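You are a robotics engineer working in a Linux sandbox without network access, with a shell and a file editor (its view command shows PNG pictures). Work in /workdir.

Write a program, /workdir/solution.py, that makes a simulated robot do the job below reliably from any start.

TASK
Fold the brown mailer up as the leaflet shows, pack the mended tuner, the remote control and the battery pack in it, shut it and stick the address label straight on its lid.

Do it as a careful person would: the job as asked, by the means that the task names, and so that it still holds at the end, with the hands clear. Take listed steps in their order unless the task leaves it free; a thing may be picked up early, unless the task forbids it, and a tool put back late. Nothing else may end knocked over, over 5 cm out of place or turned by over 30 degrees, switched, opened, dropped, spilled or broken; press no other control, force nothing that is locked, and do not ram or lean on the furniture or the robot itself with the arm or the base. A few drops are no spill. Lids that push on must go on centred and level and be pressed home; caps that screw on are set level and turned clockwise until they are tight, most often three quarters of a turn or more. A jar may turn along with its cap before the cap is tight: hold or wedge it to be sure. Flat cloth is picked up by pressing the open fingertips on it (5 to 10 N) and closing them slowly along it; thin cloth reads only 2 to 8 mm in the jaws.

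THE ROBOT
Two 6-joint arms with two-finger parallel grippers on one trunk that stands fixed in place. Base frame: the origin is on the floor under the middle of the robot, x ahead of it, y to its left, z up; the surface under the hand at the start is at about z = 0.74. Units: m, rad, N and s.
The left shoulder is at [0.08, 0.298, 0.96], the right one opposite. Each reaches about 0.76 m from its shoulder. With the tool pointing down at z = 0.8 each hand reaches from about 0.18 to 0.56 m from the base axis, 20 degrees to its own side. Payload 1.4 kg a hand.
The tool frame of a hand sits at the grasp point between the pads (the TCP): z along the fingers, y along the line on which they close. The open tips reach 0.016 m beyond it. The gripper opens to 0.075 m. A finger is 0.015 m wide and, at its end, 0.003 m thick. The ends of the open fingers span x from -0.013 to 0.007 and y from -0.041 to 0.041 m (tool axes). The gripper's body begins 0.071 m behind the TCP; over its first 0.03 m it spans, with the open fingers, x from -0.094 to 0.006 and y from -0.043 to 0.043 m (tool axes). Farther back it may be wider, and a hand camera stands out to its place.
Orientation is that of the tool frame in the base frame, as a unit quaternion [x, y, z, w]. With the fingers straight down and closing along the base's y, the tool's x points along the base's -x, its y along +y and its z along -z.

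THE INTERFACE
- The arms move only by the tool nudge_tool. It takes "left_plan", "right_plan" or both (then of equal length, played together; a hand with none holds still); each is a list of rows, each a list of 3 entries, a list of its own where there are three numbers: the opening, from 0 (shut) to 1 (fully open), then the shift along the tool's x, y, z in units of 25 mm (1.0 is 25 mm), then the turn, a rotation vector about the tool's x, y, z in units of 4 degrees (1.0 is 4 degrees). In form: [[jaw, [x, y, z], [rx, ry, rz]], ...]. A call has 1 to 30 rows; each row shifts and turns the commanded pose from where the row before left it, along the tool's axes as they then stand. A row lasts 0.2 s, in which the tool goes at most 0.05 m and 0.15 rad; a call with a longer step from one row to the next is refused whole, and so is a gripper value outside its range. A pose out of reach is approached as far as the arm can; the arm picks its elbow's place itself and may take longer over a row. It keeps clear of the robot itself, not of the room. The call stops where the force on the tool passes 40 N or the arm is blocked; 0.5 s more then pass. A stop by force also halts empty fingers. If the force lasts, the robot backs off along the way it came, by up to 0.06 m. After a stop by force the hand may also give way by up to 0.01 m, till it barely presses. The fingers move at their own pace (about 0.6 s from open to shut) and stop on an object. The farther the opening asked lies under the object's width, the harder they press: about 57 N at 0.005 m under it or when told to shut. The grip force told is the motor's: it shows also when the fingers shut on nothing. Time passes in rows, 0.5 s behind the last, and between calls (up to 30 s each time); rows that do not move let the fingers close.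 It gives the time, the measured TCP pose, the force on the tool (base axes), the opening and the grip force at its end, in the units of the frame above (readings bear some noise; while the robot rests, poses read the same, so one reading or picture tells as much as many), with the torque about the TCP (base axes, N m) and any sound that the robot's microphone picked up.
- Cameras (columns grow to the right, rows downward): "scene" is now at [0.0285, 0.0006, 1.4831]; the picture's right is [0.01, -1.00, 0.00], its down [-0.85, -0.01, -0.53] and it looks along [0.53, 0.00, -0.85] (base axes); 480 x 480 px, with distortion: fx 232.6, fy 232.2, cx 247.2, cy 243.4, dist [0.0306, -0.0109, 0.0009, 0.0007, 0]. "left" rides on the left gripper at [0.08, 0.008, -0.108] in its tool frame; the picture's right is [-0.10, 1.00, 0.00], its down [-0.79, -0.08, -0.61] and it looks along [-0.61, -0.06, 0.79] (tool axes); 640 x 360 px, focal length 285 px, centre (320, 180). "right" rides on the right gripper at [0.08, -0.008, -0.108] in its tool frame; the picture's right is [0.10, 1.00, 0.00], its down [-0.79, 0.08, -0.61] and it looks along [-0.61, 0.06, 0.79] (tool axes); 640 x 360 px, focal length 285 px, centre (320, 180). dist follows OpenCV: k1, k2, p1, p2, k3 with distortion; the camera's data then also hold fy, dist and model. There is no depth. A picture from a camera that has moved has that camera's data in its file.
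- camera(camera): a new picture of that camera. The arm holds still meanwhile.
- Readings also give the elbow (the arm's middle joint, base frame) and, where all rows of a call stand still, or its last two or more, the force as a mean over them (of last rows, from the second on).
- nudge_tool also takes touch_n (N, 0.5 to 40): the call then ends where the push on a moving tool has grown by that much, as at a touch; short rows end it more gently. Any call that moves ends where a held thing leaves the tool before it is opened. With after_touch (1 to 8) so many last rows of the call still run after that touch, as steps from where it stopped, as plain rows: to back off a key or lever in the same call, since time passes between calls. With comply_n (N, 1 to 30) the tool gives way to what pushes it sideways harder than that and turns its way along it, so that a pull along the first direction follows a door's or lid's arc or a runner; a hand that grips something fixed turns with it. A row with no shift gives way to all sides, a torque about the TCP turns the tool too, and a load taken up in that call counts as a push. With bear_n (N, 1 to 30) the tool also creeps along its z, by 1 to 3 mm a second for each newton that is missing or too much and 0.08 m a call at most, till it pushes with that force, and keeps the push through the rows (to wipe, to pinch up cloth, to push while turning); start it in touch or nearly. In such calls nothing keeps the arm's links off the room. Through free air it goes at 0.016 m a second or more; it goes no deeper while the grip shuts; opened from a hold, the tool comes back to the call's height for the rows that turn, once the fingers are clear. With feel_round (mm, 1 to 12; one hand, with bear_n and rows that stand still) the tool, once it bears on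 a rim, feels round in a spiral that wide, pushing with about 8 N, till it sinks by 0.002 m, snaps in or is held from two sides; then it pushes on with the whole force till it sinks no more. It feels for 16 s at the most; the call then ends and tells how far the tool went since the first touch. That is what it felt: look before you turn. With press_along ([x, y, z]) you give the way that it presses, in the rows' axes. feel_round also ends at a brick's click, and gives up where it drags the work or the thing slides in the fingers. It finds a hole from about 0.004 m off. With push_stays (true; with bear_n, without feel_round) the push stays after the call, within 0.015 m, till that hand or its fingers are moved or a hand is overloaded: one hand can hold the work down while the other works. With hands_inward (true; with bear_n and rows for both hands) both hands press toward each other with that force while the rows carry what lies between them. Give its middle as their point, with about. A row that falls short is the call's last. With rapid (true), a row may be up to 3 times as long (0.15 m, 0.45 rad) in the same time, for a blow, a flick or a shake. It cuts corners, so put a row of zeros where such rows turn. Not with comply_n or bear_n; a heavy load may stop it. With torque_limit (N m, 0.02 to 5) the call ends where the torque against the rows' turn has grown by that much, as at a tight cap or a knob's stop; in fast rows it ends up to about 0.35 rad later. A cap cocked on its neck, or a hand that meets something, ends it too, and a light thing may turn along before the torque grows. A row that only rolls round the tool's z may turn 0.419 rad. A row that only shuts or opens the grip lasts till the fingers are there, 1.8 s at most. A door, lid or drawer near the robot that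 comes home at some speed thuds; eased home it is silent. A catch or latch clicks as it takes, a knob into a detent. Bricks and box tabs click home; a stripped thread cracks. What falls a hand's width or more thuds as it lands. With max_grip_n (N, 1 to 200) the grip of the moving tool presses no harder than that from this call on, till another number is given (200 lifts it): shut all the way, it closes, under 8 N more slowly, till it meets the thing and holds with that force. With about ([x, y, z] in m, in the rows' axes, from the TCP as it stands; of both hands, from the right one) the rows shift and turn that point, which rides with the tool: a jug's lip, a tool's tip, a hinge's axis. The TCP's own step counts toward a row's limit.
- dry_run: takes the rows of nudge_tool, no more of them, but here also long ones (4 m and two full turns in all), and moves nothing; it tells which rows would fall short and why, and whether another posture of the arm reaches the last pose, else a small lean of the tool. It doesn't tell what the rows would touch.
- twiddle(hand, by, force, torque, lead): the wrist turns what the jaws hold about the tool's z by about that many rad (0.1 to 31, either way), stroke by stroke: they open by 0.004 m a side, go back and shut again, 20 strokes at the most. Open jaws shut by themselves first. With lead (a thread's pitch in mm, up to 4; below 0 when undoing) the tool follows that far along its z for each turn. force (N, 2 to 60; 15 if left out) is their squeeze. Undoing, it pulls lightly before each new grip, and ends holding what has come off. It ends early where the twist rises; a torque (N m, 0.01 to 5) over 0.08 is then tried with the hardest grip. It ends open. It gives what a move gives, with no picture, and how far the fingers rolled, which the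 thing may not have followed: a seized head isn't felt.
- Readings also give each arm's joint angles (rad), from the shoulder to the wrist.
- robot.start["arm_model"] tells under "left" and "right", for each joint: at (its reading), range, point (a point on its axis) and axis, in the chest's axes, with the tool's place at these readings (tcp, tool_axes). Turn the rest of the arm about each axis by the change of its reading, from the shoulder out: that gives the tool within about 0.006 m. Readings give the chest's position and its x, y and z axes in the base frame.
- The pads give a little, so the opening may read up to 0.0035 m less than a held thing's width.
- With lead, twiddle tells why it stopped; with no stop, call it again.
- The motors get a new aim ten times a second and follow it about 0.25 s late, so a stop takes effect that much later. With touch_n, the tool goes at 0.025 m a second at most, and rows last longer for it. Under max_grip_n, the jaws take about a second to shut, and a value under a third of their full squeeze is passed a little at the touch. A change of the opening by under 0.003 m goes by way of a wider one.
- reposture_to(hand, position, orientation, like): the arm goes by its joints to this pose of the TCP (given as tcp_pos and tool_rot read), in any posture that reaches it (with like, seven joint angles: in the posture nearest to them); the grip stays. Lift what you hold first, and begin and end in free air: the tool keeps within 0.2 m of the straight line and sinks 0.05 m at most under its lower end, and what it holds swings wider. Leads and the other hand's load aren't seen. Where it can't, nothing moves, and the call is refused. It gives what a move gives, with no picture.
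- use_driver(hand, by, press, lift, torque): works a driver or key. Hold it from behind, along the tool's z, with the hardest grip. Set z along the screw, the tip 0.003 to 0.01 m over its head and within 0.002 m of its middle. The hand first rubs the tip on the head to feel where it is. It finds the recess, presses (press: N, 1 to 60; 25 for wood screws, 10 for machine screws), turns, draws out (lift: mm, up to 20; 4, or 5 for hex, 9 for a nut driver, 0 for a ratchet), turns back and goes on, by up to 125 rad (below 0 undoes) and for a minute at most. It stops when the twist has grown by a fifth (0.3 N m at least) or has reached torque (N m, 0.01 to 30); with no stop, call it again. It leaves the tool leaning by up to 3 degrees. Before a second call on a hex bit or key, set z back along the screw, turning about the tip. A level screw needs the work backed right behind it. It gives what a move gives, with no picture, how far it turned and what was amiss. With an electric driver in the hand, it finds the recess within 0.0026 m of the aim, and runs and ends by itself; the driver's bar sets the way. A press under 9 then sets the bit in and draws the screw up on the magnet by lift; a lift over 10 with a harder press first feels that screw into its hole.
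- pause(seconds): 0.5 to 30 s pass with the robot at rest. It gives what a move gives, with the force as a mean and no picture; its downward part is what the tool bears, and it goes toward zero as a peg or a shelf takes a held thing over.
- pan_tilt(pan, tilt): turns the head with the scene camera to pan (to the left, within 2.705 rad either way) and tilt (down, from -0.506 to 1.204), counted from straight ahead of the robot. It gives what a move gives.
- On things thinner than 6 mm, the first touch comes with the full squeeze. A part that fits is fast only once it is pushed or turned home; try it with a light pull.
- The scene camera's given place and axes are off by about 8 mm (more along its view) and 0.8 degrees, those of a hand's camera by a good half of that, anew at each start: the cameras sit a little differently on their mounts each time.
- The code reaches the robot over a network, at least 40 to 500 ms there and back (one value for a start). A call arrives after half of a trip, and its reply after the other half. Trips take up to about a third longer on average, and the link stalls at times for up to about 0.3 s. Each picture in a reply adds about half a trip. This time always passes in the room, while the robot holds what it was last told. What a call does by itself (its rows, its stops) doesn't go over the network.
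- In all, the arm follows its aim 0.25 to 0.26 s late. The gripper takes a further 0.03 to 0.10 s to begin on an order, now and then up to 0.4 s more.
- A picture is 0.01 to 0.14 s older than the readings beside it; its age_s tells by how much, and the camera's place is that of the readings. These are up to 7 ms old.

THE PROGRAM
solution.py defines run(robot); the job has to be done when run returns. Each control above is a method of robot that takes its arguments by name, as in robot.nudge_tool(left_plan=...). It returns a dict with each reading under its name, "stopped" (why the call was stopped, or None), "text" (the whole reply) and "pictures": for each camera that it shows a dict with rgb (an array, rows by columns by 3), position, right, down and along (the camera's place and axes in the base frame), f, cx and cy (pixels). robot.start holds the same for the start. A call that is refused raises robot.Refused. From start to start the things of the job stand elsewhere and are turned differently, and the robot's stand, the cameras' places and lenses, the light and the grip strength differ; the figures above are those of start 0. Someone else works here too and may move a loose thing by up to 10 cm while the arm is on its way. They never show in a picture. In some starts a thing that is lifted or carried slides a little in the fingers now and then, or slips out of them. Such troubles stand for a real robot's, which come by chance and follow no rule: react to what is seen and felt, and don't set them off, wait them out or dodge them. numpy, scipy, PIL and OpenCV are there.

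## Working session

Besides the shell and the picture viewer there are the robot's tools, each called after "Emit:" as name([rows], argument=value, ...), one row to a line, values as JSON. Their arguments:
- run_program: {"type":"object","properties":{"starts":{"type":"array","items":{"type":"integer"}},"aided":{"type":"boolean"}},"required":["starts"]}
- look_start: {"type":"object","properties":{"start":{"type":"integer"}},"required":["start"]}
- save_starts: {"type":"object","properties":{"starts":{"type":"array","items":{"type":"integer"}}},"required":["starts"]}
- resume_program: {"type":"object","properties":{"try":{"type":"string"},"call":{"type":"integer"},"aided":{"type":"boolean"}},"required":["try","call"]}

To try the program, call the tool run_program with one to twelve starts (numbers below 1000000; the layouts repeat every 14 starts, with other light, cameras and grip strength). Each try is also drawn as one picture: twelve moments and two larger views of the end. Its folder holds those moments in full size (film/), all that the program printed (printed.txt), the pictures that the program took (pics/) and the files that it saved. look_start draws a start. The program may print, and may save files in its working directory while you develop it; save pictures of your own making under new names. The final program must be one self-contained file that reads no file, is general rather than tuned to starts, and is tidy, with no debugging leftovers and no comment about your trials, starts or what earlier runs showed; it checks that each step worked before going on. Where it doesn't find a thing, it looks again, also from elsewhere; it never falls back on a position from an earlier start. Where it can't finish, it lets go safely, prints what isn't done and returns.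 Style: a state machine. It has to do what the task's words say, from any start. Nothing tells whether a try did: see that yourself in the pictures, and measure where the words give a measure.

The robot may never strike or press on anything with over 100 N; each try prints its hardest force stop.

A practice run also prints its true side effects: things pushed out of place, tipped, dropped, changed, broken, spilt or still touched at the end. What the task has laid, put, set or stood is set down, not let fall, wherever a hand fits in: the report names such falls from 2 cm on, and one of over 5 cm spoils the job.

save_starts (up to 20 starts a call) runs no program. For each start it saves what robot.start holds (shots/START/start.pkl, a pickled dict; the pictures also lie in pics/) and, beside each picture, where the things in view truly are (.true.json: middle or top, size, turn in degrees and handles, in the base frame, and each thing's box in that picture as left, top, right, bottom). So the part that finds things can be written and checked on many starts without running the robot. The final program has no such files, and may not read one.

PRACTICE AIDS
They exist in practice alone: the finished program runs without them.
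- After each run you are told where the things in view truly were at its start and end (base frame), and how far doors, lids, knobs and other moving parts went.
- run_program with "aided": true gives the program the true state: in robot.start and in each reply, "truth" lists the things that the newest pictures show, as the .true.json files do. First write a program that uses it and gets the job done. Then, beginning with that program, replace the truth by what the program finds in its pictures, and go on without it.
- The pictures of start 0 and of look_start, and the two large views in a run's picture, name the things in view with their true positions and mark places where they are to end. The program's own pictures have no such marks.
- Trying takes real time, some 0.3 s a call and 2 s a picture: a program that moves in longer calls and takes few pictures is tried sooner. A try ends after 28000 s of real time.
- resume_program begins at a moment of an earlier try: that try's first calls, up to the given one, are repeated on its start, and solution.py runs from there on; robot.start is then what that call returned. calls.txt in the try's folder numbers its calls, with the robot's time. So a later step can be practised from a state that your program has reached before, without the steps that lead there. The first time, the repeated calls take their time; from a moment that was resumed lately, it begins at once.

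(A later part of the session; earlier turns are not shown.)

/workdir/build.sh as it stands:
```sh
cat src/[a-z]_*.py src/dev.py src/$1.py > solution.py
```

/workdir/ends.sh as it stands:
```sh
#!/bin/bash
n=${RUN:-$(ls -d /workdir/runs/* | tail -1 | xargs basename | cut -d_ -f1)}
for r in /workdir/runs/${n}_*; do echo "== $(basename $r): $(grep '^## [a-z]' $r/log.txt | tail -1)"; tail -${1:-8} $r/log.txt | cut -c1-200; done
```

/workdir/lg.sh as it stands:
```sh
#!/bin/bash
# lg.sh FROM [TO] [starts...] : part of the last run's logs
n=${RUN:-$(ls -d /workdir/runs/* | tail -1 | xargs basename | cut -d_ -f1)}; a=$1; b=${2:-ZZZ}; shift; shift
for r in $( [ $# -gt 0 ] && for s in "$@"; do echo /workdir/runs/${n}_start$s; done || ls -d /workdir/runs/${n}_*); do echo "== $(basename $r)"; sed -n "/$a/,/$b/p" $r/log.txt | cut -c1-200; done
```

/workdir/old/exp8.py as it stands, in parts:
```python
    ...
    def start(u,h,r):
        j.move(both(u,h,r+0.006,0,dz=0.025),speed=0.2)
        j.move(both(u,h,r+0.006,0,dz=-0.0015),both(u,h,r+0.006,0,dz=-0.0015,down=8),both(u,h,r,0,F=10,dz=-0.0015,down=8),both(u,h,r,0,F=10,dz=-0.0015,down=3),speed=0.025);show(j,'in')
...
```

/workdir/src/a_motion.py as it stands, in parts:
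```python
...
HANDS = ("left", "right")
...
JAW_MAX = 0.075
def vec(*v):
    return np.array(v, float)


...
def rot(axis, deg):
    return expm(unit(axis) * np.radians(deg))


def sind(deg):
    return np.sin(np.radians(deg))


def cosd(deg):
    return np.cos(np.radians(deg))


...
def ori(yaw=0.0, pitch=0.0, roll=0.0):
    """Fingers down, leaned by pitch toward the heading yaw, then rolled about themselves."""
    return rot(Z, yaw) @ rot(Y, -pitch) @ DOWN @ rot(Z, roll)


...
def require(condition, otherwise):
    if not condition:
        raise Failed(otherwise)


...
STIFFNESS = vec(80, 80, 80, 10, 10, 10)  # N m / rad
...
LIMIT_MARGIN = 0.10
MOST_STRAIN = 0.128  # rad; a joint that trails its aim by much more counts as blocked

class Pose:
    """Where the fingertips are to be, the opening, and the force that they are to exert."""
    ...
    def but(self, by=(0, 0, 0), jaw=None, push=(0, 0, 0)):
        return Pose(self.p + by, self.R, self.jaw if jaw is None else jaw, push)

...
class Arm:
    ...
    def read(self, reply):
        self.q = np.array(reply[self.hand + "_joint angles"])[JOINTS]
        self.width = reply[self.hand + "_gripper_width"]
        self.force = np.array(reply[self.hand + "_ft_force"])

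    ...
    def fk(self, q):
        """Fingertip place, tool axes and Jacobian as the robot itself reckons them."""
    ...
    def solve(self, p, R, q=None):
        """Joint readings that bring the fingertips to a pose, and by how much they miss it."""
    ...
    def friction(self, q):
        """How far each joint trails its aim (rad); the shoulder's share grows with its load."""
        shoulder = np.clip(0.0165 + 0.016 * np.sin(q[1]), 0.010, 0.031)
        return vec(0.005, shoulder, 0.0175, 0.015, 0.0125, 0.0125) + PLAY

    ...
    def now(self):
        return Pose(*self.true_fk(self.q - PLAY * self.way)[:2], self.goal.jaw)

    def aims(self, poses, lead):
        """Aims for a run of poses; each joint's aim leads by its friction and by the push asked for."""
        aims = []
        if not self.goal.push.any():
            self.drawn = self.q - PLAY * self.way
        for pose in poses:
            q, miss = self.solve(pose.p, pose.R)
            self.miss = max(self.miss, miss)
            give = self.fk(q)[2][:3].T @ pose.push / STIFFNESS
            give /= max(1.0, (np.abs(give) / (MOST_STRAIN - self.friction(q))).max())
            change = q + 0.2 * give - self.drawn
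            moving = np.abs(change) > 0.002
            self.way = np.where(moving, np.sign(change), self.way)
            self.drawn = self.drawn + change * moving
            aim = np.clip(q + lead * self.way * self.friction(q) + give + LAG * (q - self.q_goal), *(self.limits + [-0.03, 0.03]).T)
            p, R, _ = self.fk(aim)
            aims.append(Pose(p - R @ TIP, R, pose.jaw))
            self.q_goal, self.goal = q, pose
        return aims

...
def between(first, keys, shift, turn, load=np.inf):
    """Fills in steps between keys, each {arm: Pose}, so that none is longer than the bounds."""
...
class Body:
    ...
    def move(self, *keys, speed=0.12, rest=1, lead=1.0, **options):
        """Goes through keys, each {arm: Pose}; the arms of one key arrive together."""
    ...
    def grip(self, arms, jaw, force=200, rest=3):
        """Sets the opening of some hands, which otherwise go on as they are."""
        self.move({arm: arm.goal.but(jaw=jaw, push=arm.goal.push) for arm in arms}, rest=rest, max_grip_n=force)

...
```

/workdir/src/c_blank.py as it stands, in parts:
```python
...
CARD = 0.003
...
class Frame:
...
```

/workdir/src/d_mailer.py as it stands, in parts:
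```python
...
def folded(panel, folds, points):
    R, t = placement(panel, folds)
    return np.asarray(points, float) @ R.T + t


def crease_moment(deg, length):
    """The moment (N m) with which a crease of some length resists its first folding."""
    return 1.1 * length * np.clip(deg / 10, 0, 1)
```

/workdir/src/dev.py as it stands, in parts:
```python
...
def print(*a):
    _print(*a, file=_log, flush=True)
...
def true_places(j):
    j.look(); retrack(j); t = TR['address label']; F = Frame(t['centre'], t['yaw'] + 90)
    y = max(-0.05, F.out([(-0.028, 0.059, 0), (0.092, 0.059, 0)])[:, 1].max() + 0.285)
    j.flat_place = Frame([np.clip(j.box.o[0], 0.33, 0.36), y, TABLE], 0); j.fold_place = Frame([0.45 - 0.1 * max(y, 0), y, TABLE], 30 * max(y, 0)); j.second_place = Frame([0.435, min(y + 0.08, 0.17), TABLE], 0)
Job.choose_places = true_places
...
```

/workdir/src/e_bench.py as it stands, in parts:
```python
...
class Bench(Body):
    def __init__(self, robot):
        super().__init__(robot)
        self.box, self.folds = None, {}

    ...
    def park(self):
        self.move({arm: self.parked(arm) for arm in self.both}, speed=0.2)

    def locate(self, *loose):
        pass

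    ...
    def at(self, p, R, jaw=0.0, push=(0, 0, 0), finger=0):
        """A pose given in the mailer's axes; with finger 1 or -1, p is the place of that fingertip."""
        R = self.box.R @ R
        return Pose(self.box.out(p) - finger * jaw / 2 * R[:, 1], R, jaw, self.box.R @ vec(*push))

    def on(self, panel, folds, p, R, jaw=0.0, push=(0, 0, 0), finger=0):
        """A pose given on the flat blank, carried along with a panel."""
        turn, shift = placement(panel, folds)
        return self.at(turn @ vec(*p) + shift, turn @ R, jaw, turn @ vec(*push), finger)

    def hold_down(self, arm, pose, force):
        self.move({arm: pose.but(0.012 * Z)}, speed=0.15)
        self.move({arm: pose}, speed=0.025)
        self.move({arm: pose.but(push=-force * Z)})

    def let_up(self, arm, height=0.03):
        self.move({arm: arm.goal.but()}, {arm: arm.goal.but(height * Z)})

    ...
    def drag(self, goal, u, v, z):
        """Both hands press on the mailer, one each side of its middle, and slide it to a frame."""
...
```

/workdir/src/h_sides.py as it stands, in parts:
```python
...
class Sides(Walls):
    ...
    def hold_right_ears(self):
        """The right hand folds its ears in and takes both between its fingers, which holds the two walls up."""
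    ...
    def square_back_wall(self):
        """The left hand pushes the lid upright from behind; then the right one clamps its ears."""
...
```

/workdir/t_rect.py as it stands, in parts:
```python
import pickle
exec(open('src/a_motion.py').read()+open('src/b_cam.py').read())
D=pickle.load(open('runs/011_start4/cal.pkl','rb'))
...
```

```bash
cd /workdir; bash ends.sh 12
```

```text
== 079_start0: ## take_wing call 55 t 84
#63 pry+10: (368,4)y1  | le(-4,0,-5)F(1,0,2)
#67 pry+12: (368,4)y1  | le(-5,2,-6)F(-1,1,3)
#68 pry+13: (368,4)y1  | le(-5,2,1)F(-4,2,4)
#69 pry+14: (368,4)y1  | le(-2,-8,2)F(0,5,-1)
#70 pry+15: (368,4)y1 lw=22 | le(-3,-4,-8)F(0,6,-1)
#71 pry+17: (368,4)y1 lw=6 | le(-3,1,-5)F(6,-2,-2)
#72 take_wing+16: (368,4)y1  | le(-4,2,-6)F(0,0,1)
#76 take_wing+18: (368,4)y1  | le(-4,-1,-5)F(-5,0,2)
#77 take_wing+19: (368,4)y1  | le(0,2,4)F(-5,-1,4)
   !! stopped in row 4 (left hand): the force on the tool passed its limit at 40 N (the readings are from after the stop); the commanded pose is now the measured one
#78 take_wing+20: (368,4)y1  | le(0,0,0)F(-1,-1,0)
## FAILED the arms were stopped: stopped in row 4 (left hand): the force on the tool passed its limit at 40 N (the readings are from after the stop); the commanded pose is now the measured one
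== 079_start13: ## take_wing call 42 t 71
#50 pry+10: (342,-7)y-2  | le(-4,0,-4)F(1,0,2)
#54 pry+12: (342,-7)y-2  | le(-5,1,-4)F(2,-1,1)
#55 pry+13: (342,-7)y-2  | le(-4,1,-1)F(1,-1,6)
#56 pry+14: (342,-7)y-2  | le(-3,-3,0)F(-3,7,-2)
#57 pry+15: (342,-7)y-2 lw=21 | le(-3,1,-11)F(0,6,-1)
#58 pry+17: (342,-7)y-2 lw=6 | le(0,1,-3)F(6,-2,-1)
#59 take_wing+16: (342,-7)y-2  | le(-3,1,-5)F(-1,-1,1)
#63 take_wing+18: (342,-7)y-2  | le(-2,3,-4)F(-3,1,1)
#64 take_wing+19: (342,-7)y-2  | le(0,4,2)F(-4,1,2)
#65 take_wing+20: (343,-7)y-2 lw=20 | le(1,11,-2)F(2,5,-2)
#66 take_wing+21: (343,-6)y-2 lw=23 | le(2,9,-3)F(-6,3,6)w7.8
## FAILED the wing is not between the fingers
== 079_start5: ## raise_front_wall call 112 t 161
#120 pry+10: (436,-42)y-3  | le(0,1,-2)F(-3,3,1)
#124 pry+12: (436,-42)y-3  | le(-2,4,-5)F(1,0,2)
#125 pry+13: (436,-42)y-3  | le(-2,4,2)F(-1,-1,7)
#126 pry+14: (436,-42)y-3  | le(1,2,2)F(-7,2,0)
#127 pry+15: (438,-42)y-4  | le(8,4,-9)F(-5,1,-5)
#128 pry+17: (438,-42)y-4  | le(0,4,-1)F(3,-3,0)
#132 raise_front_wall+20: (438,-42)y-4  | le(-2,2,-2)F(1,-3,-3)
#133 raise_front_wall+21: (438,-42)y-4  | le(-3,0,3)F(-7,3,8)
#134 raise_front_wall+22: (440,-42)y-5 B=66 | le(26,-6,21)F(2,-3,0)
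#135 raise_front_wall+23: (440,-42)y-5  | le(24,3,6)F(-5,1,1)
#136 raise_front_wall+25: (440,-42)y-5  | le(18,1,4)F(-4,1,1)
## FAILED the front wall is not between the fingers
== 079_start6: ## raise_front_wall call 121 t 201
#128 hold_down+3: (452,21)y-3  | re(0,-4,0)F(-2,-2,21)
#129 pry+10: (452,21)y-3  | le(1,1,-1)F(-3,2,1)
#133 pry+12: (452,21)y-3  | le(-2,4,-3)F(-1,-1,1)
#134 pry+13: (452,21)y-3  | le(0,3,3)F(-1,0,6)
#135 pry+14: (452,21)y-3  | le(3,1,3)F(-7,1,-1)
#136 pry+15: (453,21)y-3  | le(10,3,-5)F(-5,1,-5)
#137 pry+17: (453,21)y-3  | le(0,2,-1)F(2,-3,-1)
#141 raise_front_wall+20: (453,21)y-3  | le(-3,4,-4)F(0,0,2)
#142 raise_front_wall+21: (453,21)y-3  | le(-4,3,5)F(-10,4,13)
   !! stopped in row 3 (left hand): the force on the tool passed its limit at 40 N (the readings are from after the stop); the commanded pose is now the measured one
#143 raise_front_wall+22: (453,22)y-3  | le(0,0,0)F(0,-1,2)
## FAILED the arms were stopped: stopped in row 3 (left hand): the force on the tool passed its limit at 40 N (the readings are from after the stop); the commanded pose is now the measured one
== 079_start9: ## take_wing call 42 t 75
#50 pry+10: (358,127)y-3  | le(-3,1,-1)F(-6,-1,1)
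#54 pry+12: (358,127)y-3  | le(-4,0,-3)F(1,1,1)
#55 pry+13: (358,127)y-3  | le(1,0,3)F(-2,1,4)
#56 pry+14: (358,127)y-3  | le(0,-2,2)F(6,6,1)
#57 pry+15: (358,127)y-3 lw=20 | le(1,2,-9)F(3,7,-2)
#58 pry+17: (358,127)y-3 lw=5 | le(1,2,1)F(2,0,-2)
#59 take_wing+16: (358,127)y-3  | le(-2,2,-4)F(-6,-3,1)
#63 take_wing+18: (358,127)y-3  | le(-4,-3,-7)F(-1,-1,2)
#64 take_wing+19: (358,127)y-3  | le(-3,1,3)F(-3,1,5)
#65 take_wing+20: (358,127)y-3 lw=20 | le(0,13,1)F(3,7,-3)
#66 take_wing+21: (359,128)y-3 lw=23 | le(1,10,-2)F(-5,0,3)w8.0
## FAILED the wing is not between the fingers
```

```bash
cd /workdir; bash lg.sh "## raise_back" "## raise_front" 5 6
```

```text
== 079_start5
## raise_back_wall call 83 t 119
#84 raise_back_wall+7: (368,-35)y0  | re(-3,-1,-4)F(3,3,-1)
#88 hold_down+1: (368,-35)y0  | re(-2,0,-5)F(-1,-2,1)
#89 hold_down+2: (368,-35)y0  | re(-2,-1,1)F(-3,-2,7)
#90 hold_down+3: (368,-35)y0  | re(-5,-3,-2)F(-2,1,19)
#92 raise_back_wall+10: (368,-35)y0 B=86 Lid=10 lw=2 | le(-1,7,2)F(5,4,3)w2.6
#93 raise_back_wall+12: (368,-35)y0 B=80 Lid=7 | le(4,5,2)F(-3,1,7)w2.6
#94 let_up+1: (367,-35)y-1  | re(2,3,3)F(0,1,-1)
## set_back_wall call 94 t 137
#95 set_back_wall+10: (369,-38)y1  | re(-1,0,-2)F(-5,1,-1)
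#99 set_back_wall+12: (369,-38)y1  | re(1,-3,3)F(3,-2,1)
#100 set_back_wall+13: (371,-40)y3 B=79 lw=-0 rw=2 | re(5,-2,2)F(-6,-1,2)w2.0
#101 set_back_wall+15: (365,-37)y0 B=74 lw=3 rw=-1 | le(4,5,1)F(-4,1,2)w2.6 re(1,-3,1)F(-4,-1,1)w2.0
#102 set_back_wall+17: (427,-38)y-1 B=66 Lid=12 | le(-3,5,-2)F(-3,1,3)w2.6 re(-9,-3,-2)F(-7,-1,0)w2.0
#106 set_back_wall+20: (432,-42)y-2 lbe=-4 rbe=-4 lw=-5 rw=-8 | le(-2,5,-4)F(-1,4,6)w2.6 re(-5,-6,-8)F(1,-2,4)w2.0
#107 set_back_wall+21: (438,-41)y-2 Lid=-2 lbe=-1 rbe=-1 lw=2 rw=-1 | le(7,3,3)F(-5,-1,2)w2.6 re(4,-4,2)F(-4,0,2)w2.0
#108 set_back_wall+22: (438,-41)y-2 lw=4 | le(2,4,-4)F(-5,0,0) re(2,-5,-4)F(-5,0,0)
#109 set_back_wall+23: (436,-42)y-3 lw=6 rw=1 | le(0,0,0)F(4,1,-1) re(-2,0,0)F(3,-1,-1)
   (no truth for back )
## raise_front_wall call 112 t 161
== 079_start6
## raise_back_wall call 92 t 153
#93 raise_back_wall+7: (336,24)y0  | re(-5,0,-4)F(1,3,-3)
#97 hold_down+1: (337,24)y0  | re(-3,-3,-5)F(0,1,1)
#98 hold_down+2: (337,24)y0  | re(-2,-1,3)F(-2,-1,8)
#99 hold_down+3: (337,24)y0  | re(-2,-4,1)F(-2,-1,21)
#101 raise_back_wall+10: (337,24)y0 B=88 Lid=8 lw=2 | le(-3,10,-5)F(4,6,-1)w2.3
#102 raise_back_wall+12: (337,24)y0 B=83 Lid=4 | le(-2,9,-5)F(-2,1,5)w2.3
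#103 let_up+1: (336,24)y0  | re(1,1,1)F(-1,0,-2)
## set_back_wall call 103 t 173
#104 set_back_wall+10: (336,24)y0  | re(-1,1,-2)F(-5,1,-1)
#108 set_back_wall+12: (336,24)y0  | re(-1,0,-4)F(-2,-1,2)
#109 set_back_wall+13: (333,24)y0 B=81 | re(-2,0,-3)F(-1,-1,0)w2.1
#110 set_back_wall+15: (328,22)y-1 t1 B=74 | le(-2,7,-5)F(-5,-1,0)w2.3 re(-3,-1,-1)F(-5,1,0)w2.0
   !! miss right 4 [ 10  69  29  82  40 -72]
#111 set_back_wall+17: (452,19)y0 t3 B=72 Lid=7 rw=2 | le(6,4,2)F(2,0,4)w2.3 re(-23,-7,-27)F(5,-1,-2)w2.0
#115 set_back_wall+20: (443,17)y-3 lbe=-11 rbe=-11 lw=-5 rw=-10 | le(-8,6,-11)F(0,4,4)w2.3 re(-19,-4,-12)F(-7,-6,6)w2.1
#116 set_back_wall+21: (458,22)y-1 t2 Lid=-8 lbe=-1 rbe=-1 lo=2 lw=2 rw=-1 | le(0,11,-6)F(-5,0,2)w2.3 re(-1,4,3)F(-5,1,1)w2.0
#117 set_back_wall+22: (454,22)y-2 lo=0 lw=6 | le(-1,4,-3)F(-5,0,1) re(-1,4,1)F(-4,-1,0)
#118 set_back_wall+23: (451,21)y-3 lw=7 | le(0,1,0)F(5,2,-2) re(0,0,-3)F(5,-1,0)
   (no truth for back )
## raise_front_wall call 121 t 201
```

```bash
cd /workdir; python3 - <<'EOF'
p='src/a_motion.py';s=open(p).read()
s=s.replace("""            give = self.fk(q)[2][:3].T @ pose.push / STIFFNESS
            give /= max(1.0, (np.abs(give) / (MOST_STRAIN - self.friction(q))).max())
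""","""            J = self.fk(q)[2]
            give = J[:3].T @ pose.push / STIFFNESS
            give /= max(1.0, *np.linalg.norm((J @ give).reshape(2, 3), axis=1) / MOST_STRAIN)
""")
s=s.replace("MOST_STRAIN = 0.128  # rad; a joint that trails its aim by much more counts as blocked","MOST_STRAIN = vec(0.098, 0.28)  # m, rad; a hand that trails its aim by much more counts as blocked")
open(p,'w').write(s)
EOF
cat > src/g_walls.py <<'EOF'


# ---------------------------------------------------------------- the back and front walls

ONE_CARD = (0.0014, 0.0045)  # what the jaws read on one layer of card
LEFT_WING = ("wing", 1)


def holds(arm, widths):
    return widths[0] < arm.width < widths[1]


class Walls(Bench):
    def by_wing(self, arm, back, lid, wing, slant, jaw=0.0, push=(0, 0, 0), out=0.0, u=0.192):
        """A pinch on the hand's own wing of the lid, the fingers slanting toward the wall."""
        s, out = arm.side, out - 0.014
        pose = self.on(("wing", s), {"back": back, "lid": lid, ("wing", s): wing},
                       (u + out * sind(slant), s * (0.135 + out * cosd(slant)), CARD / 2), ori(-s * (90 + slant), 90, -s * 90), jaw)
        return pose.but(push=self.box.R @ vec(*push))

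    def at_wing_edge(self, tilt, deg, along=0.0, down=0.0, beyond=0.0, above=0.0):
        """The left hand's outer finger against the edge of its wing, bent by deg, pushing along the card."""
        ray, normal = vec(0, cosd(deg), sind(deg)), vec(0, -sind(deg), cosd(deg))
        push = crease_moment(deg, 0.114) / 0.065 * normal * (along > 0) - along * ray - down * Z
        return {self.left: self.at(vec(0.208, 0.092, 0.002 + above) + (0.065 + beyond) * ray, rot(X, -tilt) @ ori(0, 18), JAW_MAX, push, 1)}

    def on_flat_lid(self):
        return self.at((0.195, -0.025, 0.005), ori(45, 33))

    def square_blank(self):
        self.drag(self.flat_place, 0.05, 0.11, 0.004)
        return "bend_wing"

    def bend_wing(self):
        """The right hand holds the lid down. The left one lifts the wing's edge by friction, till a fingertip fits under it."""
        left, right = self.both
        edge = self.at_wing_edge
        self.move({right: self.on_flat_lid().but(0.05 * Z), **edge(10, 0, beyond=0.01, above=0.06)}, speed=0.2)
        self.locate(LEFT_WING)
        self.hold_down(right, self.on_flat_lid(), 14)
        for force in (8, 9, 7, 8, 10, 6) * 2:
            if self.folds[LEFT_WING] > 4:
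                break
            self.move(edge(10, 0, beyond=0.008, above=0.025), edge(10, 0, beyond=0.006, above=0.01))
            self.move(edge(10, 0, beyond=0.006), speed=0.02)
            self.move(*[edge(10, 0, along, down) for along, down in ((1, 0), (1, 7), (2, 0), (2, 7), (force - 1, 5), (force, 2))], speed=0.04)
            self.move(edge(10, 15, force), edge(8, 34, force))
            slipped = (left.goal.p - left.now.p) @ self.box.R[:, 1] > 0.015
            self.move(edge(10, 16, 3.0), edge(10, 16, beyond=0.012))
            if slipped:
                self.locate(LEFT_WING)
            else:
                self.folds[LEFT_WING] = 6
        require(self.folds[LEFT_WING] > 4, "the wing's edge could not be lifted from the table")
        if self.folds[LEFT_WING] < 17:
            self.move(edge(22, 0, beyond=0.005, above=0.012))
            self.move(edge(22, 0, beyond=0.002), speed=0.02)
            self.move(edge(22, 0, 2, beyond=-0.002), edge(22, 12, 4, beyond=-0.003, above=-0.008), speed=0.04, rest=0)
            self.move(edge(20, 35, 3, above=-0.012), edge(15, 62, 1, above=-0.02), speed=0.07)
            self.move(edge(15, 30, beyond=0.015))
            self.folds[LEFT_WING] = 27
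        return "take_wing"

    def take_wing(self):
        left, right = self.both
        self.move({left: self.by_wing(left, 0, 0, 35, -25, 0.04, out=0.05)}, speed=0.2)
        self.locate(LEFT_WING)
        require(self.folds[LEFT_WING] > 15, "the wing does not stay bent")
        bent = max(35, self.folds[LEFT_WING])
        self.move({left: self.by_wing(left, 0, 0, bent, -25, 0.04, out=0.045).but(-0.015 * Z)})
        self.move({left: self.by_wing(left, 0, 0, bent, -25, 0.03, out=0.02).but(-0.003 * Z)},
                  {left: self.by_wing(left, 0, 0, bent, -25, 0.012).but(0.002 * Z)}, speed=0.05)
        self.move({left: self.by_wing(left, 0, 0, 35, -25)}, speed=0.03, rest=6, max_grip_n=25)
        require(holds(left, ONE_CARD), "the wing is not between the fingers")
        self.folds[LEFT_WING] = 33
        self.let_up(right)
        return "raise_back_wall"

    def raise_back_wall(self):
        """The left hand swings lid and wall up by the wing while the right one holds the floor."""
        left, right = self.both

        def on_floor():
            return self.at((-0.015, 0.04, 0.005), ori(55, 32))

        self.move({right: on_floor().but(0.03 * Z)}, speed=0.2)
        self.hold_down(right, on_floor(), 14)
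        self.move(*[{left: self.by_wing(left, back, min(10, back / 3), wing, slant, push=1.8 * vec(-sind(back), 0, cosd(back)))}
                    for back, wing, slant in ((15, 32, -22), (30, 28, -15), (50, 22, -5), (70, 10, 14), (86, 0, 30))], speed=0.06, max_grip_n=12)
        self.move({left: self.by_wing(left, 84, 3, 0, 30, push=(-1.5, 0, -4))}, max_grip_n=60, rest=3)
        require(holds(left, ONE_CARD), "the wing slipped from the fingers")
        self.folds.update({"back": 82, "lid": 5, LEFT_WING: 2})
        self.let_up(right)
        return "set_back_wall"

    def set_back_wall(self):
        """Held by both wings the wall is bent far over, to stay up, and the mailer is moved out to where it is folded."""
        left, right = self.both

        def wings(back, lid, push=(0, 0, 0)):
            return {arm: self.by_wing(arm, back, lid, -0.6 * lid, 30 + lid * (arm is right), push=push) for arm in self.both}

        def open_at(out):
            return {right: self.by_wing(right, self.folds["back"], self.folds["lid"], 0, 30, 0.06, out=out)}

        self.move({right: self.at((-0.03, -0.1, 0.1), ori(55, 35, 30), 0.06)}, open_at(0.06), speed=0.15)
        self.locate("back")
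        self.move(open_at(0.05), open_at(0), speed=0.08)
        self.grip([right], 0.0, 60, rest=5)
        require(all(holds(arm, ONE_CARD) for arm in self.both), "a wing is not between the fingers")
        self.move(wings(80, 0))
        self.box = Frame([0.405, *self.fold_place.o[1:]], self.fold_place.yaw)
        self.move(wings(80, 0), speed=0.06)
        self.folds["back"] = 72
        self.locate("back")
        self.move(wings(85, 3, (-1.5, 0, -5)), wings(100, 8, (-2, 0, -5)), wings(115, 10, (-1.5, 0, -3.5)), wings(131, 12, (-1, 0, -2.5)), speed=0.06, rest=5)
        self.move(wings(110, 6, (-1, 0, -2)), wings(88, 0), speed=0.06)
        self.box = self.fold_place
        self.move(wings(88, 0, (0.4, 0, 0)), speed=0.06)
        self.move({left: self.by_wing(left, 86, 0, 0, 30, 0.06)}, rest=4, max_grip_n=200)
        self.move({left: self.by_wing(left, 86, 0, 0, 30, 0.06, out=0.06)}, {left: self.at((-0.03, 0.18, 0.15), ori(-85, 45, -60), JAW_MAX)}, speed=0.15)
        self.folds.update({"back": 84, "lid": 1, LEFT_WING: 1})
        return "raise_front_wall"

    def raise_front_wall(self):
        """The right hand lifts its side of the mailer by the wing, so that the left one can take the front wall and turn it up."""
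        left, right = self.both

        def lifted(deg, back):
            pose, pivot, turn = self.by_wing(right, back, 0, 0, 30), self.box.out((0, 0.254, 0)), rot(self.box.R[:, 0], -deg)
            return {right: Pose(pivot + turn @ (pose.p - pivot), turn @ pose.R)}

        def under(u, z, tilt, jaw=JAW_MAX):
            return {left: self.at((u, 0.04, z), rot(Y, -tilt) @ ori(-90, 38), jaw, finger=-1)}

        def wall_at(deg, jaw=0.0, down=0.0):
            return {left: self.at((-0.064 - 0.044 * cosd(deg), 0.04, 0.002 + 0.044 * sind(deg)), rot(Y, deg - 90) @ ori(-90, 38), jaw, -down * Z)}

        self.move(under(-0.16, 0.11, 15), speed=0.2)
        self.locate("back")
        self.move(lifted(0, 82), lifted(12, 82), speed=0.06)
        self.move(under(-0.16, 0.05, 22), under(-0.15, 0.018, 32), speed=0.08)
        self.move(under(-0.108, 0.018, 50), speed=0.06)
        self.move({**lifted(6, 82), **under(-0.104, 0.024, 50, 0.05)}, {**lifted(0, 82), **under(-0.1, 0.028, 50, 0.02)}, speed=0.05)
        self.move(wall_at(40), rest=4, max_grip_n=30)
        require(holds(left, (ONE_CARD[0], 0.01)), "the front wall is not between the fingers")
        self.move(wall_at(55, down=2), wall_at(75, down=2), wall_at(92, down=2), speed=0.06)
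        self.move(wall_at(90, 0.012), rest=3)
        self.folds["front"] = 80
        self.locate()
        self.move(wall_at(90, 0.012))
        self.grip([left], 0.0, 60)
        require(holds(left, ONE_CARD), "the front wall slipped from the fingers")
        self.move({**wall_at(90, down=8), right: self.by_wing(right, 82, 0, 0, 30, 0.06)}, rest=3)
        self.move({right: self.by_wing(right, 82, 0, 0, 30, 0.06, out=0.06)}, {right: self.at((0.01, -0.19, 0.13), ori(80, 45, 45), 0.06)}, speed=0.15)
        self.folds.update({"front": 89, "back": 77})
        self.locate("back")
        require(self.folds["back"] > 60, "the back wall does not stay up")
        return "hold_right_ears"
EOF
sed -i 's/self.box, self.folds = None, {}/self.box, self.folds = None, dict.fromkeys(PANELS, 0.0)/' src/e_bench.py
bash build.sh exp60;  (python3 mock.py 9 > /tmp/m9.txt 2>&1 &) ; python3 mock.py 5 > /tmp/m12.txt 2>&1; sleep 2; cat /tmp/m9.txt; echo; cat /tmp/m12.txt
```

```text
time 335 calls 130
#46 raise_back_wall+9 <- miss left 4 [ -14   29  104   59   32 -112]; miss left 4 [ -14   29  104   59   32 -112]
#47 raise_back_wall+11 <- miss left 3 [ -13   38   91   73   33 -112]
#60 set_back_wall+20 <- miss left 14 [ -17   14  160  -29   26 -112]
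#61 set_back_wall+21 <- miss left 13 [ -13   42   84   71   31 -107]
#64 set_back_wall+25 <- miss left 10 [-19  29  94  67  46 -44]
#69 raise_front_wall+16 <- miss right 8 [ 26  63  24  69  45 -51]
#70 raise_front_wall+17 <- miss left 2 [ 23   9 169 -42  69 -66]
#71 raise_front_wall+18 <- miss left 12 [ 24  21 169 -63  74 -73]
#72 raise_front_wall+19 <- miss left 16 [ 25  23 169 -64  75 -72]; miss right 6 [ 20  60  52  49  32 -59]
#73 raise_front_wall+20 <- miss left 18 [ 26  25 169 -65  76 -71]
#74 raise_front_wall+22 <- miss left 12 [ 11  23 124  23  53 -72]

time 337 calls 130
#69 raise_front_wall+16 <- miss right 2 [  8  54  39  82  42 -75]
#71 raise_front_wall+18 <- lbody:-14
#72 raise_front_wall+19 <- lbody:-27
#73 raise_front_wall+20 <- lbody:-33
#82 raise_front_wall+30 <- miss right 8 [ -6  34  89  52  45 -39]
#98 fold_ears+8 <- room 7 cam feeder r 4/22
#162 roll_side+15 <- room 5 knob remote l 4/6
```

```bash
cd /workdir; python3 - <<'EOF'
p='src/g_walls.py';s=open(p).read()
s=s.replace("30 + lid * (arm is right), push=push)","30 if arm is left else 20 + 1.8 * lid, push=push)")
s=s.replace('self.folds["lid"], 0, 30, 0.06, out=out)','self.folds["lid"], 0, 28, 0.06, out=out)')
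s=s.replace("self.by_wing(right, back, 0, 0, 30), self.box.out((0, 0.254, 0))","self.by_wing(right, 85, 0, 0, 20), self.box.out((0, 0.16, 0))").replace("def lifted(deg, back)","def lifted(deg, down=0.0)").replace("turn @ pose.R)}","turn @ pose.R, 0.0, -down * Z)}")
s=s.replace("lifted(0, 82), lifted(12, 82)","lifted(0), lifted(17)").replace("lifted(6, 82)","lifted(8)").replace("lifted(0, 82)","lifted(0, 3)")
s=s.replace("under(-0.16, 0.05, 22), under(-0.15, 0.018, 32)","under(-0.158, 0.05, 18), under(-0.15, 0.015, 26)").replace("under(-0.108, 0.018, 50)","under(-0.114, 0.015, 42)").replace("under(-0.104, 0.024, 50, 0.05)","under(-0.104, 0.024, 42, 0.05)").replace("under(-0.1, 0.028, 50, 0.02)","under(-0.096, 0.031, 42, 0.02)").replace("wall_at(40)","wall_at(48)").replace("wall_at(55,","wall_at(60,")
s=s.replace("(u, 0.04, z)","(u, 0.03, z)").replace("cosd(deg), 0.04, 0.002","cosd(deg), 0.03, 0.002")
s=s.replace("self.by_wing(right, 82, 0, 0, 30, 0.06)}","self.by_wing(right, 83, 0, 0, 20, 0.06)}")
s=s.replace("{left: self.at((-0.03, 0.18, 0.15), ori(-85, 45, -60), JAW_MAX)}","{left: self.at((-0.03, 0.17, 0.15), ori(-75, 40), JAW_MAX)}").replace("{right: self.at((0.01, -0.19, 0.13), ori(80, 45, 45), 0.06)}","{right: self.at((0.01, -0.18, 0.13), ori(70, 45), 0.06)}")
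open(p,'w').write(s)
EOF
cat > reach.py <<'EOF'
"""fast IK-only run of states: reach(states, setup) -> worst misses"""
from lib import *
import lib,sys
sys.path.insert(0,'/workdir/src');import kin
class R0: start=pickle.load(open('/workdir/shots/12/start.pkl','rb')); n=0
K={h:kin.Kin(R0.start,h) for h in HANDS}
lib.holds=lambda *a:True; lib.require=lambda *a:None
class Fast(Job):
    def __init__(s): super().__init__(R0); s.bad={}
    def locate(s,*a): pass
    def catch_up(s,*a,**k): pass
    def move(s,*keys,**k):
        s.clicks+=1
        fr=sys._getframe(1)
        while fr.f_code.co_name in('move','grip'): fr=fr.f_back
        tag=f'{fr.f_code.co_name[:12]}+{fr.f_lineno-fr.f_code.co_firstlineno}'
        arms=[a for a in s.both if any(a in k for k in keys)]
        for st in between({a:a.goal for a in arms},keys,0.05,0.3):
            for a,p in st.items():
                q,m=a.solve(p.p,p.R);a.q=a.q_goal=q;a.goal=p
                pts=K[a.hand].fk(q,True)[2];v=np.vstack([np.linspace(pts[i],pts[i+1],5) for i in (2,3,4)])
                b=0.068-np.hypot(np.maximum(v[:,0]-0.15,0),np.maximum(np.maximum(v[:,2]-0.89,0.81-v[:,2]),0)).min()
                if m>0.002 and m*1000>s.bad.get(tag+a.hand[0],(0,))[0]: s.bad[tag+a.hand[0]]=(round(m*1000),'J'+''.join(str(i+1) for i in range(6) if min(abs(q[i]-a.limits[i]))<1e-3))
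                if b>0.008: s.bad[tag+'body']=max((round(b*1000),''),s.bad.get(tag+'body',(0,'')))
    def text(s): return ' '.join(f'{k}:{v[0]}{v[1]}' for k,v in s.bad.items())
EOF
cat > /tmp/t3.py <<'EOF'
import sys; sys.path.insert(0,'/workdir')
from reach import *
for y in (-0.05,0.03,0.12):
  for x in (0.43,0.45):
    for yaw in (-8,0,8):
        j=Fast();j.park();j.box=Frame([0.35,y,.74],0);j.fold_place=Frame([x,y,.74],yaw)
        j.move({j.right:j.on_flat_lid()});j.take_wing();j.raise_back_wall();j.bad={};j.set_back_wall();j.raise_front_wall();j.hold_right_ears();j.square_back_wall()
        print(y,x,yaw,j.text())
EOF
time python3 /tmp/t3.py
```

```text
-0.05 0.43 -8 set_back_wal+20r:2J3
-0.05 0.43 0 raise_front_+30r:6J4
-0.05 0.43 8 set_back_wal+17r:9J4 set_back_wal+20r:2J4 set_back_wal+21r:3J6 set_back_wal+23r:6J46 raise_front_+16r:12J46 raise_front_+19r:8J4 raise_front_+29r:9J4 raise_front_+30r:18J4
-0.05 0.45 -8 set_back_wal+20r:2J3 set_back_wal+25l:5J4
-0.05 0.45 0 raise_front_+30r:9J4
-0.05 0.45 8 set_back_wal+17r:9J4 set_back_wal+20r:2J4 set_back_wal+21r:3J6 set_back_wal+23r:11J46 raise_front_+16r:17J46 raise_front_+19r:10J4 raise_front_+29r:12J4 raise_front_+30r:21J4
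0.03 0.43 -8 set_back_wal+17l:3J4 set_back_wal+20l:4J6 set_back_wal+25l:11J4
0.03 0.43 0 
0.03 0.43 8 raise_front_+20body:10 raise_front_+30r:9J4
0.03 0.45 -8 set_back_wal+17l:3J4 set_back_wal+20l:4J6 set_back_wal+24l:4J4 set_back_wal+25l:14J4 square_back_+7l:6J3
0.03 0.45 0 
0.03 0.45 8 raise_front_+16r:6J34 raise_front_+29r:9J34 raise_front_+30r:21J34
0.12 0.43 -8 set_back_wal+17l:19J46 set_back_wal+20l:29J6 set_back_wal+21l:26J6 set_back_wal+23l:10J46 set_back_wal+24l:13J46 set_back_wal+25l:25J46 square_back_+7l:30J34 square_back_+17l:5J4
0.12 0.43 0 set_back_wal+17l:5J4 set_back_wal+20l:17J6 set_back_wal+21l:14J6 set_back_wal+25l:13J4 raise_front_+19l:3J3 raise_front_+20l:5J3
0.12 0.43 8 set_back_wal+20l:5J6 set_back_wal+25l:2J4 raise_front_+16r:4J3 raise_front_+19l:2J3 raise_front_+20l:4J3 raise_front_+30r:5J34
0.12 0.45 -8 set_back_wal+17l:19J46 set_back_wal+20l:29J6 set_back_wal+21l:26J6 set_back_wal+23l:14J46 set_back_wal+24l:17J46 set_back_wal+25l:28J46 square_back_+7l:49J34 square_back_+8l:2J3 square_back_+17l:16J34
0.12 0.45 0 set_back_wal+17l:5J4 set_back_wal+20l:17J6 set_back_wal+21l:14J6 set_back_wal+24l:3J4 set_back_wal+25l:15J4 square_back_+7l:3J3
0.12 0.45 8 set_back_wal+20l:5J6 set_back_wal+25l:4J4 raise_front_+16r:9J3 raise_front_+30r:8J3
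real	0m6.083s
user	0m6.173s
sys	0m0.088s
```

```bash
cd /workdir; sed -i 's/Frame(\[0.45 - 0.1 \* max(y, 0), y, TABLE\], 30 \* max(y, 0))/Frame([0.44, y, TABLE], 55 * y)/' src/dev.py; sed -i 's/self.by_wing(right, 82, 0, 0, 30, 0.06, out=0.06)/self.by_wing(right, 84, 0, 0, 20, 0.06, out=0.052)/; s/self.by_wing(left, 86, 0, 0, 30, 0.06, out=0.06)/self.by_wing(left, 88, 0, 0, 25, 0.06, out=0.052)/' src/g_walls.py; bash build.sh exp60; python3 mock.py 0
```

```text
time 332 calls 130
#55 set_back_wall+15 <- room 0 cam feeder r 3/3
#56 set_back_wall+17 <- room 0 cam feeder r 1/5
#60 set_back_wall+20 <- room 4 cam feeder r 1/22
#61 set_back_wall+21 <- room 2 cam feeder r 15/15
#62 set_back_wall+23 <- room 2 cam feeder r 1/4
#69 raise_front_wall+16 <- room 5 cam feeder r 1/10
#72 raise_front_wall+19 <- room 5 cam feeder r 10/11
#81 raise_front_wall+29 <- room 6 cam feeder r 1/7
#98 fold_ears+8 <- room 5 plate feeder r 19/22
```

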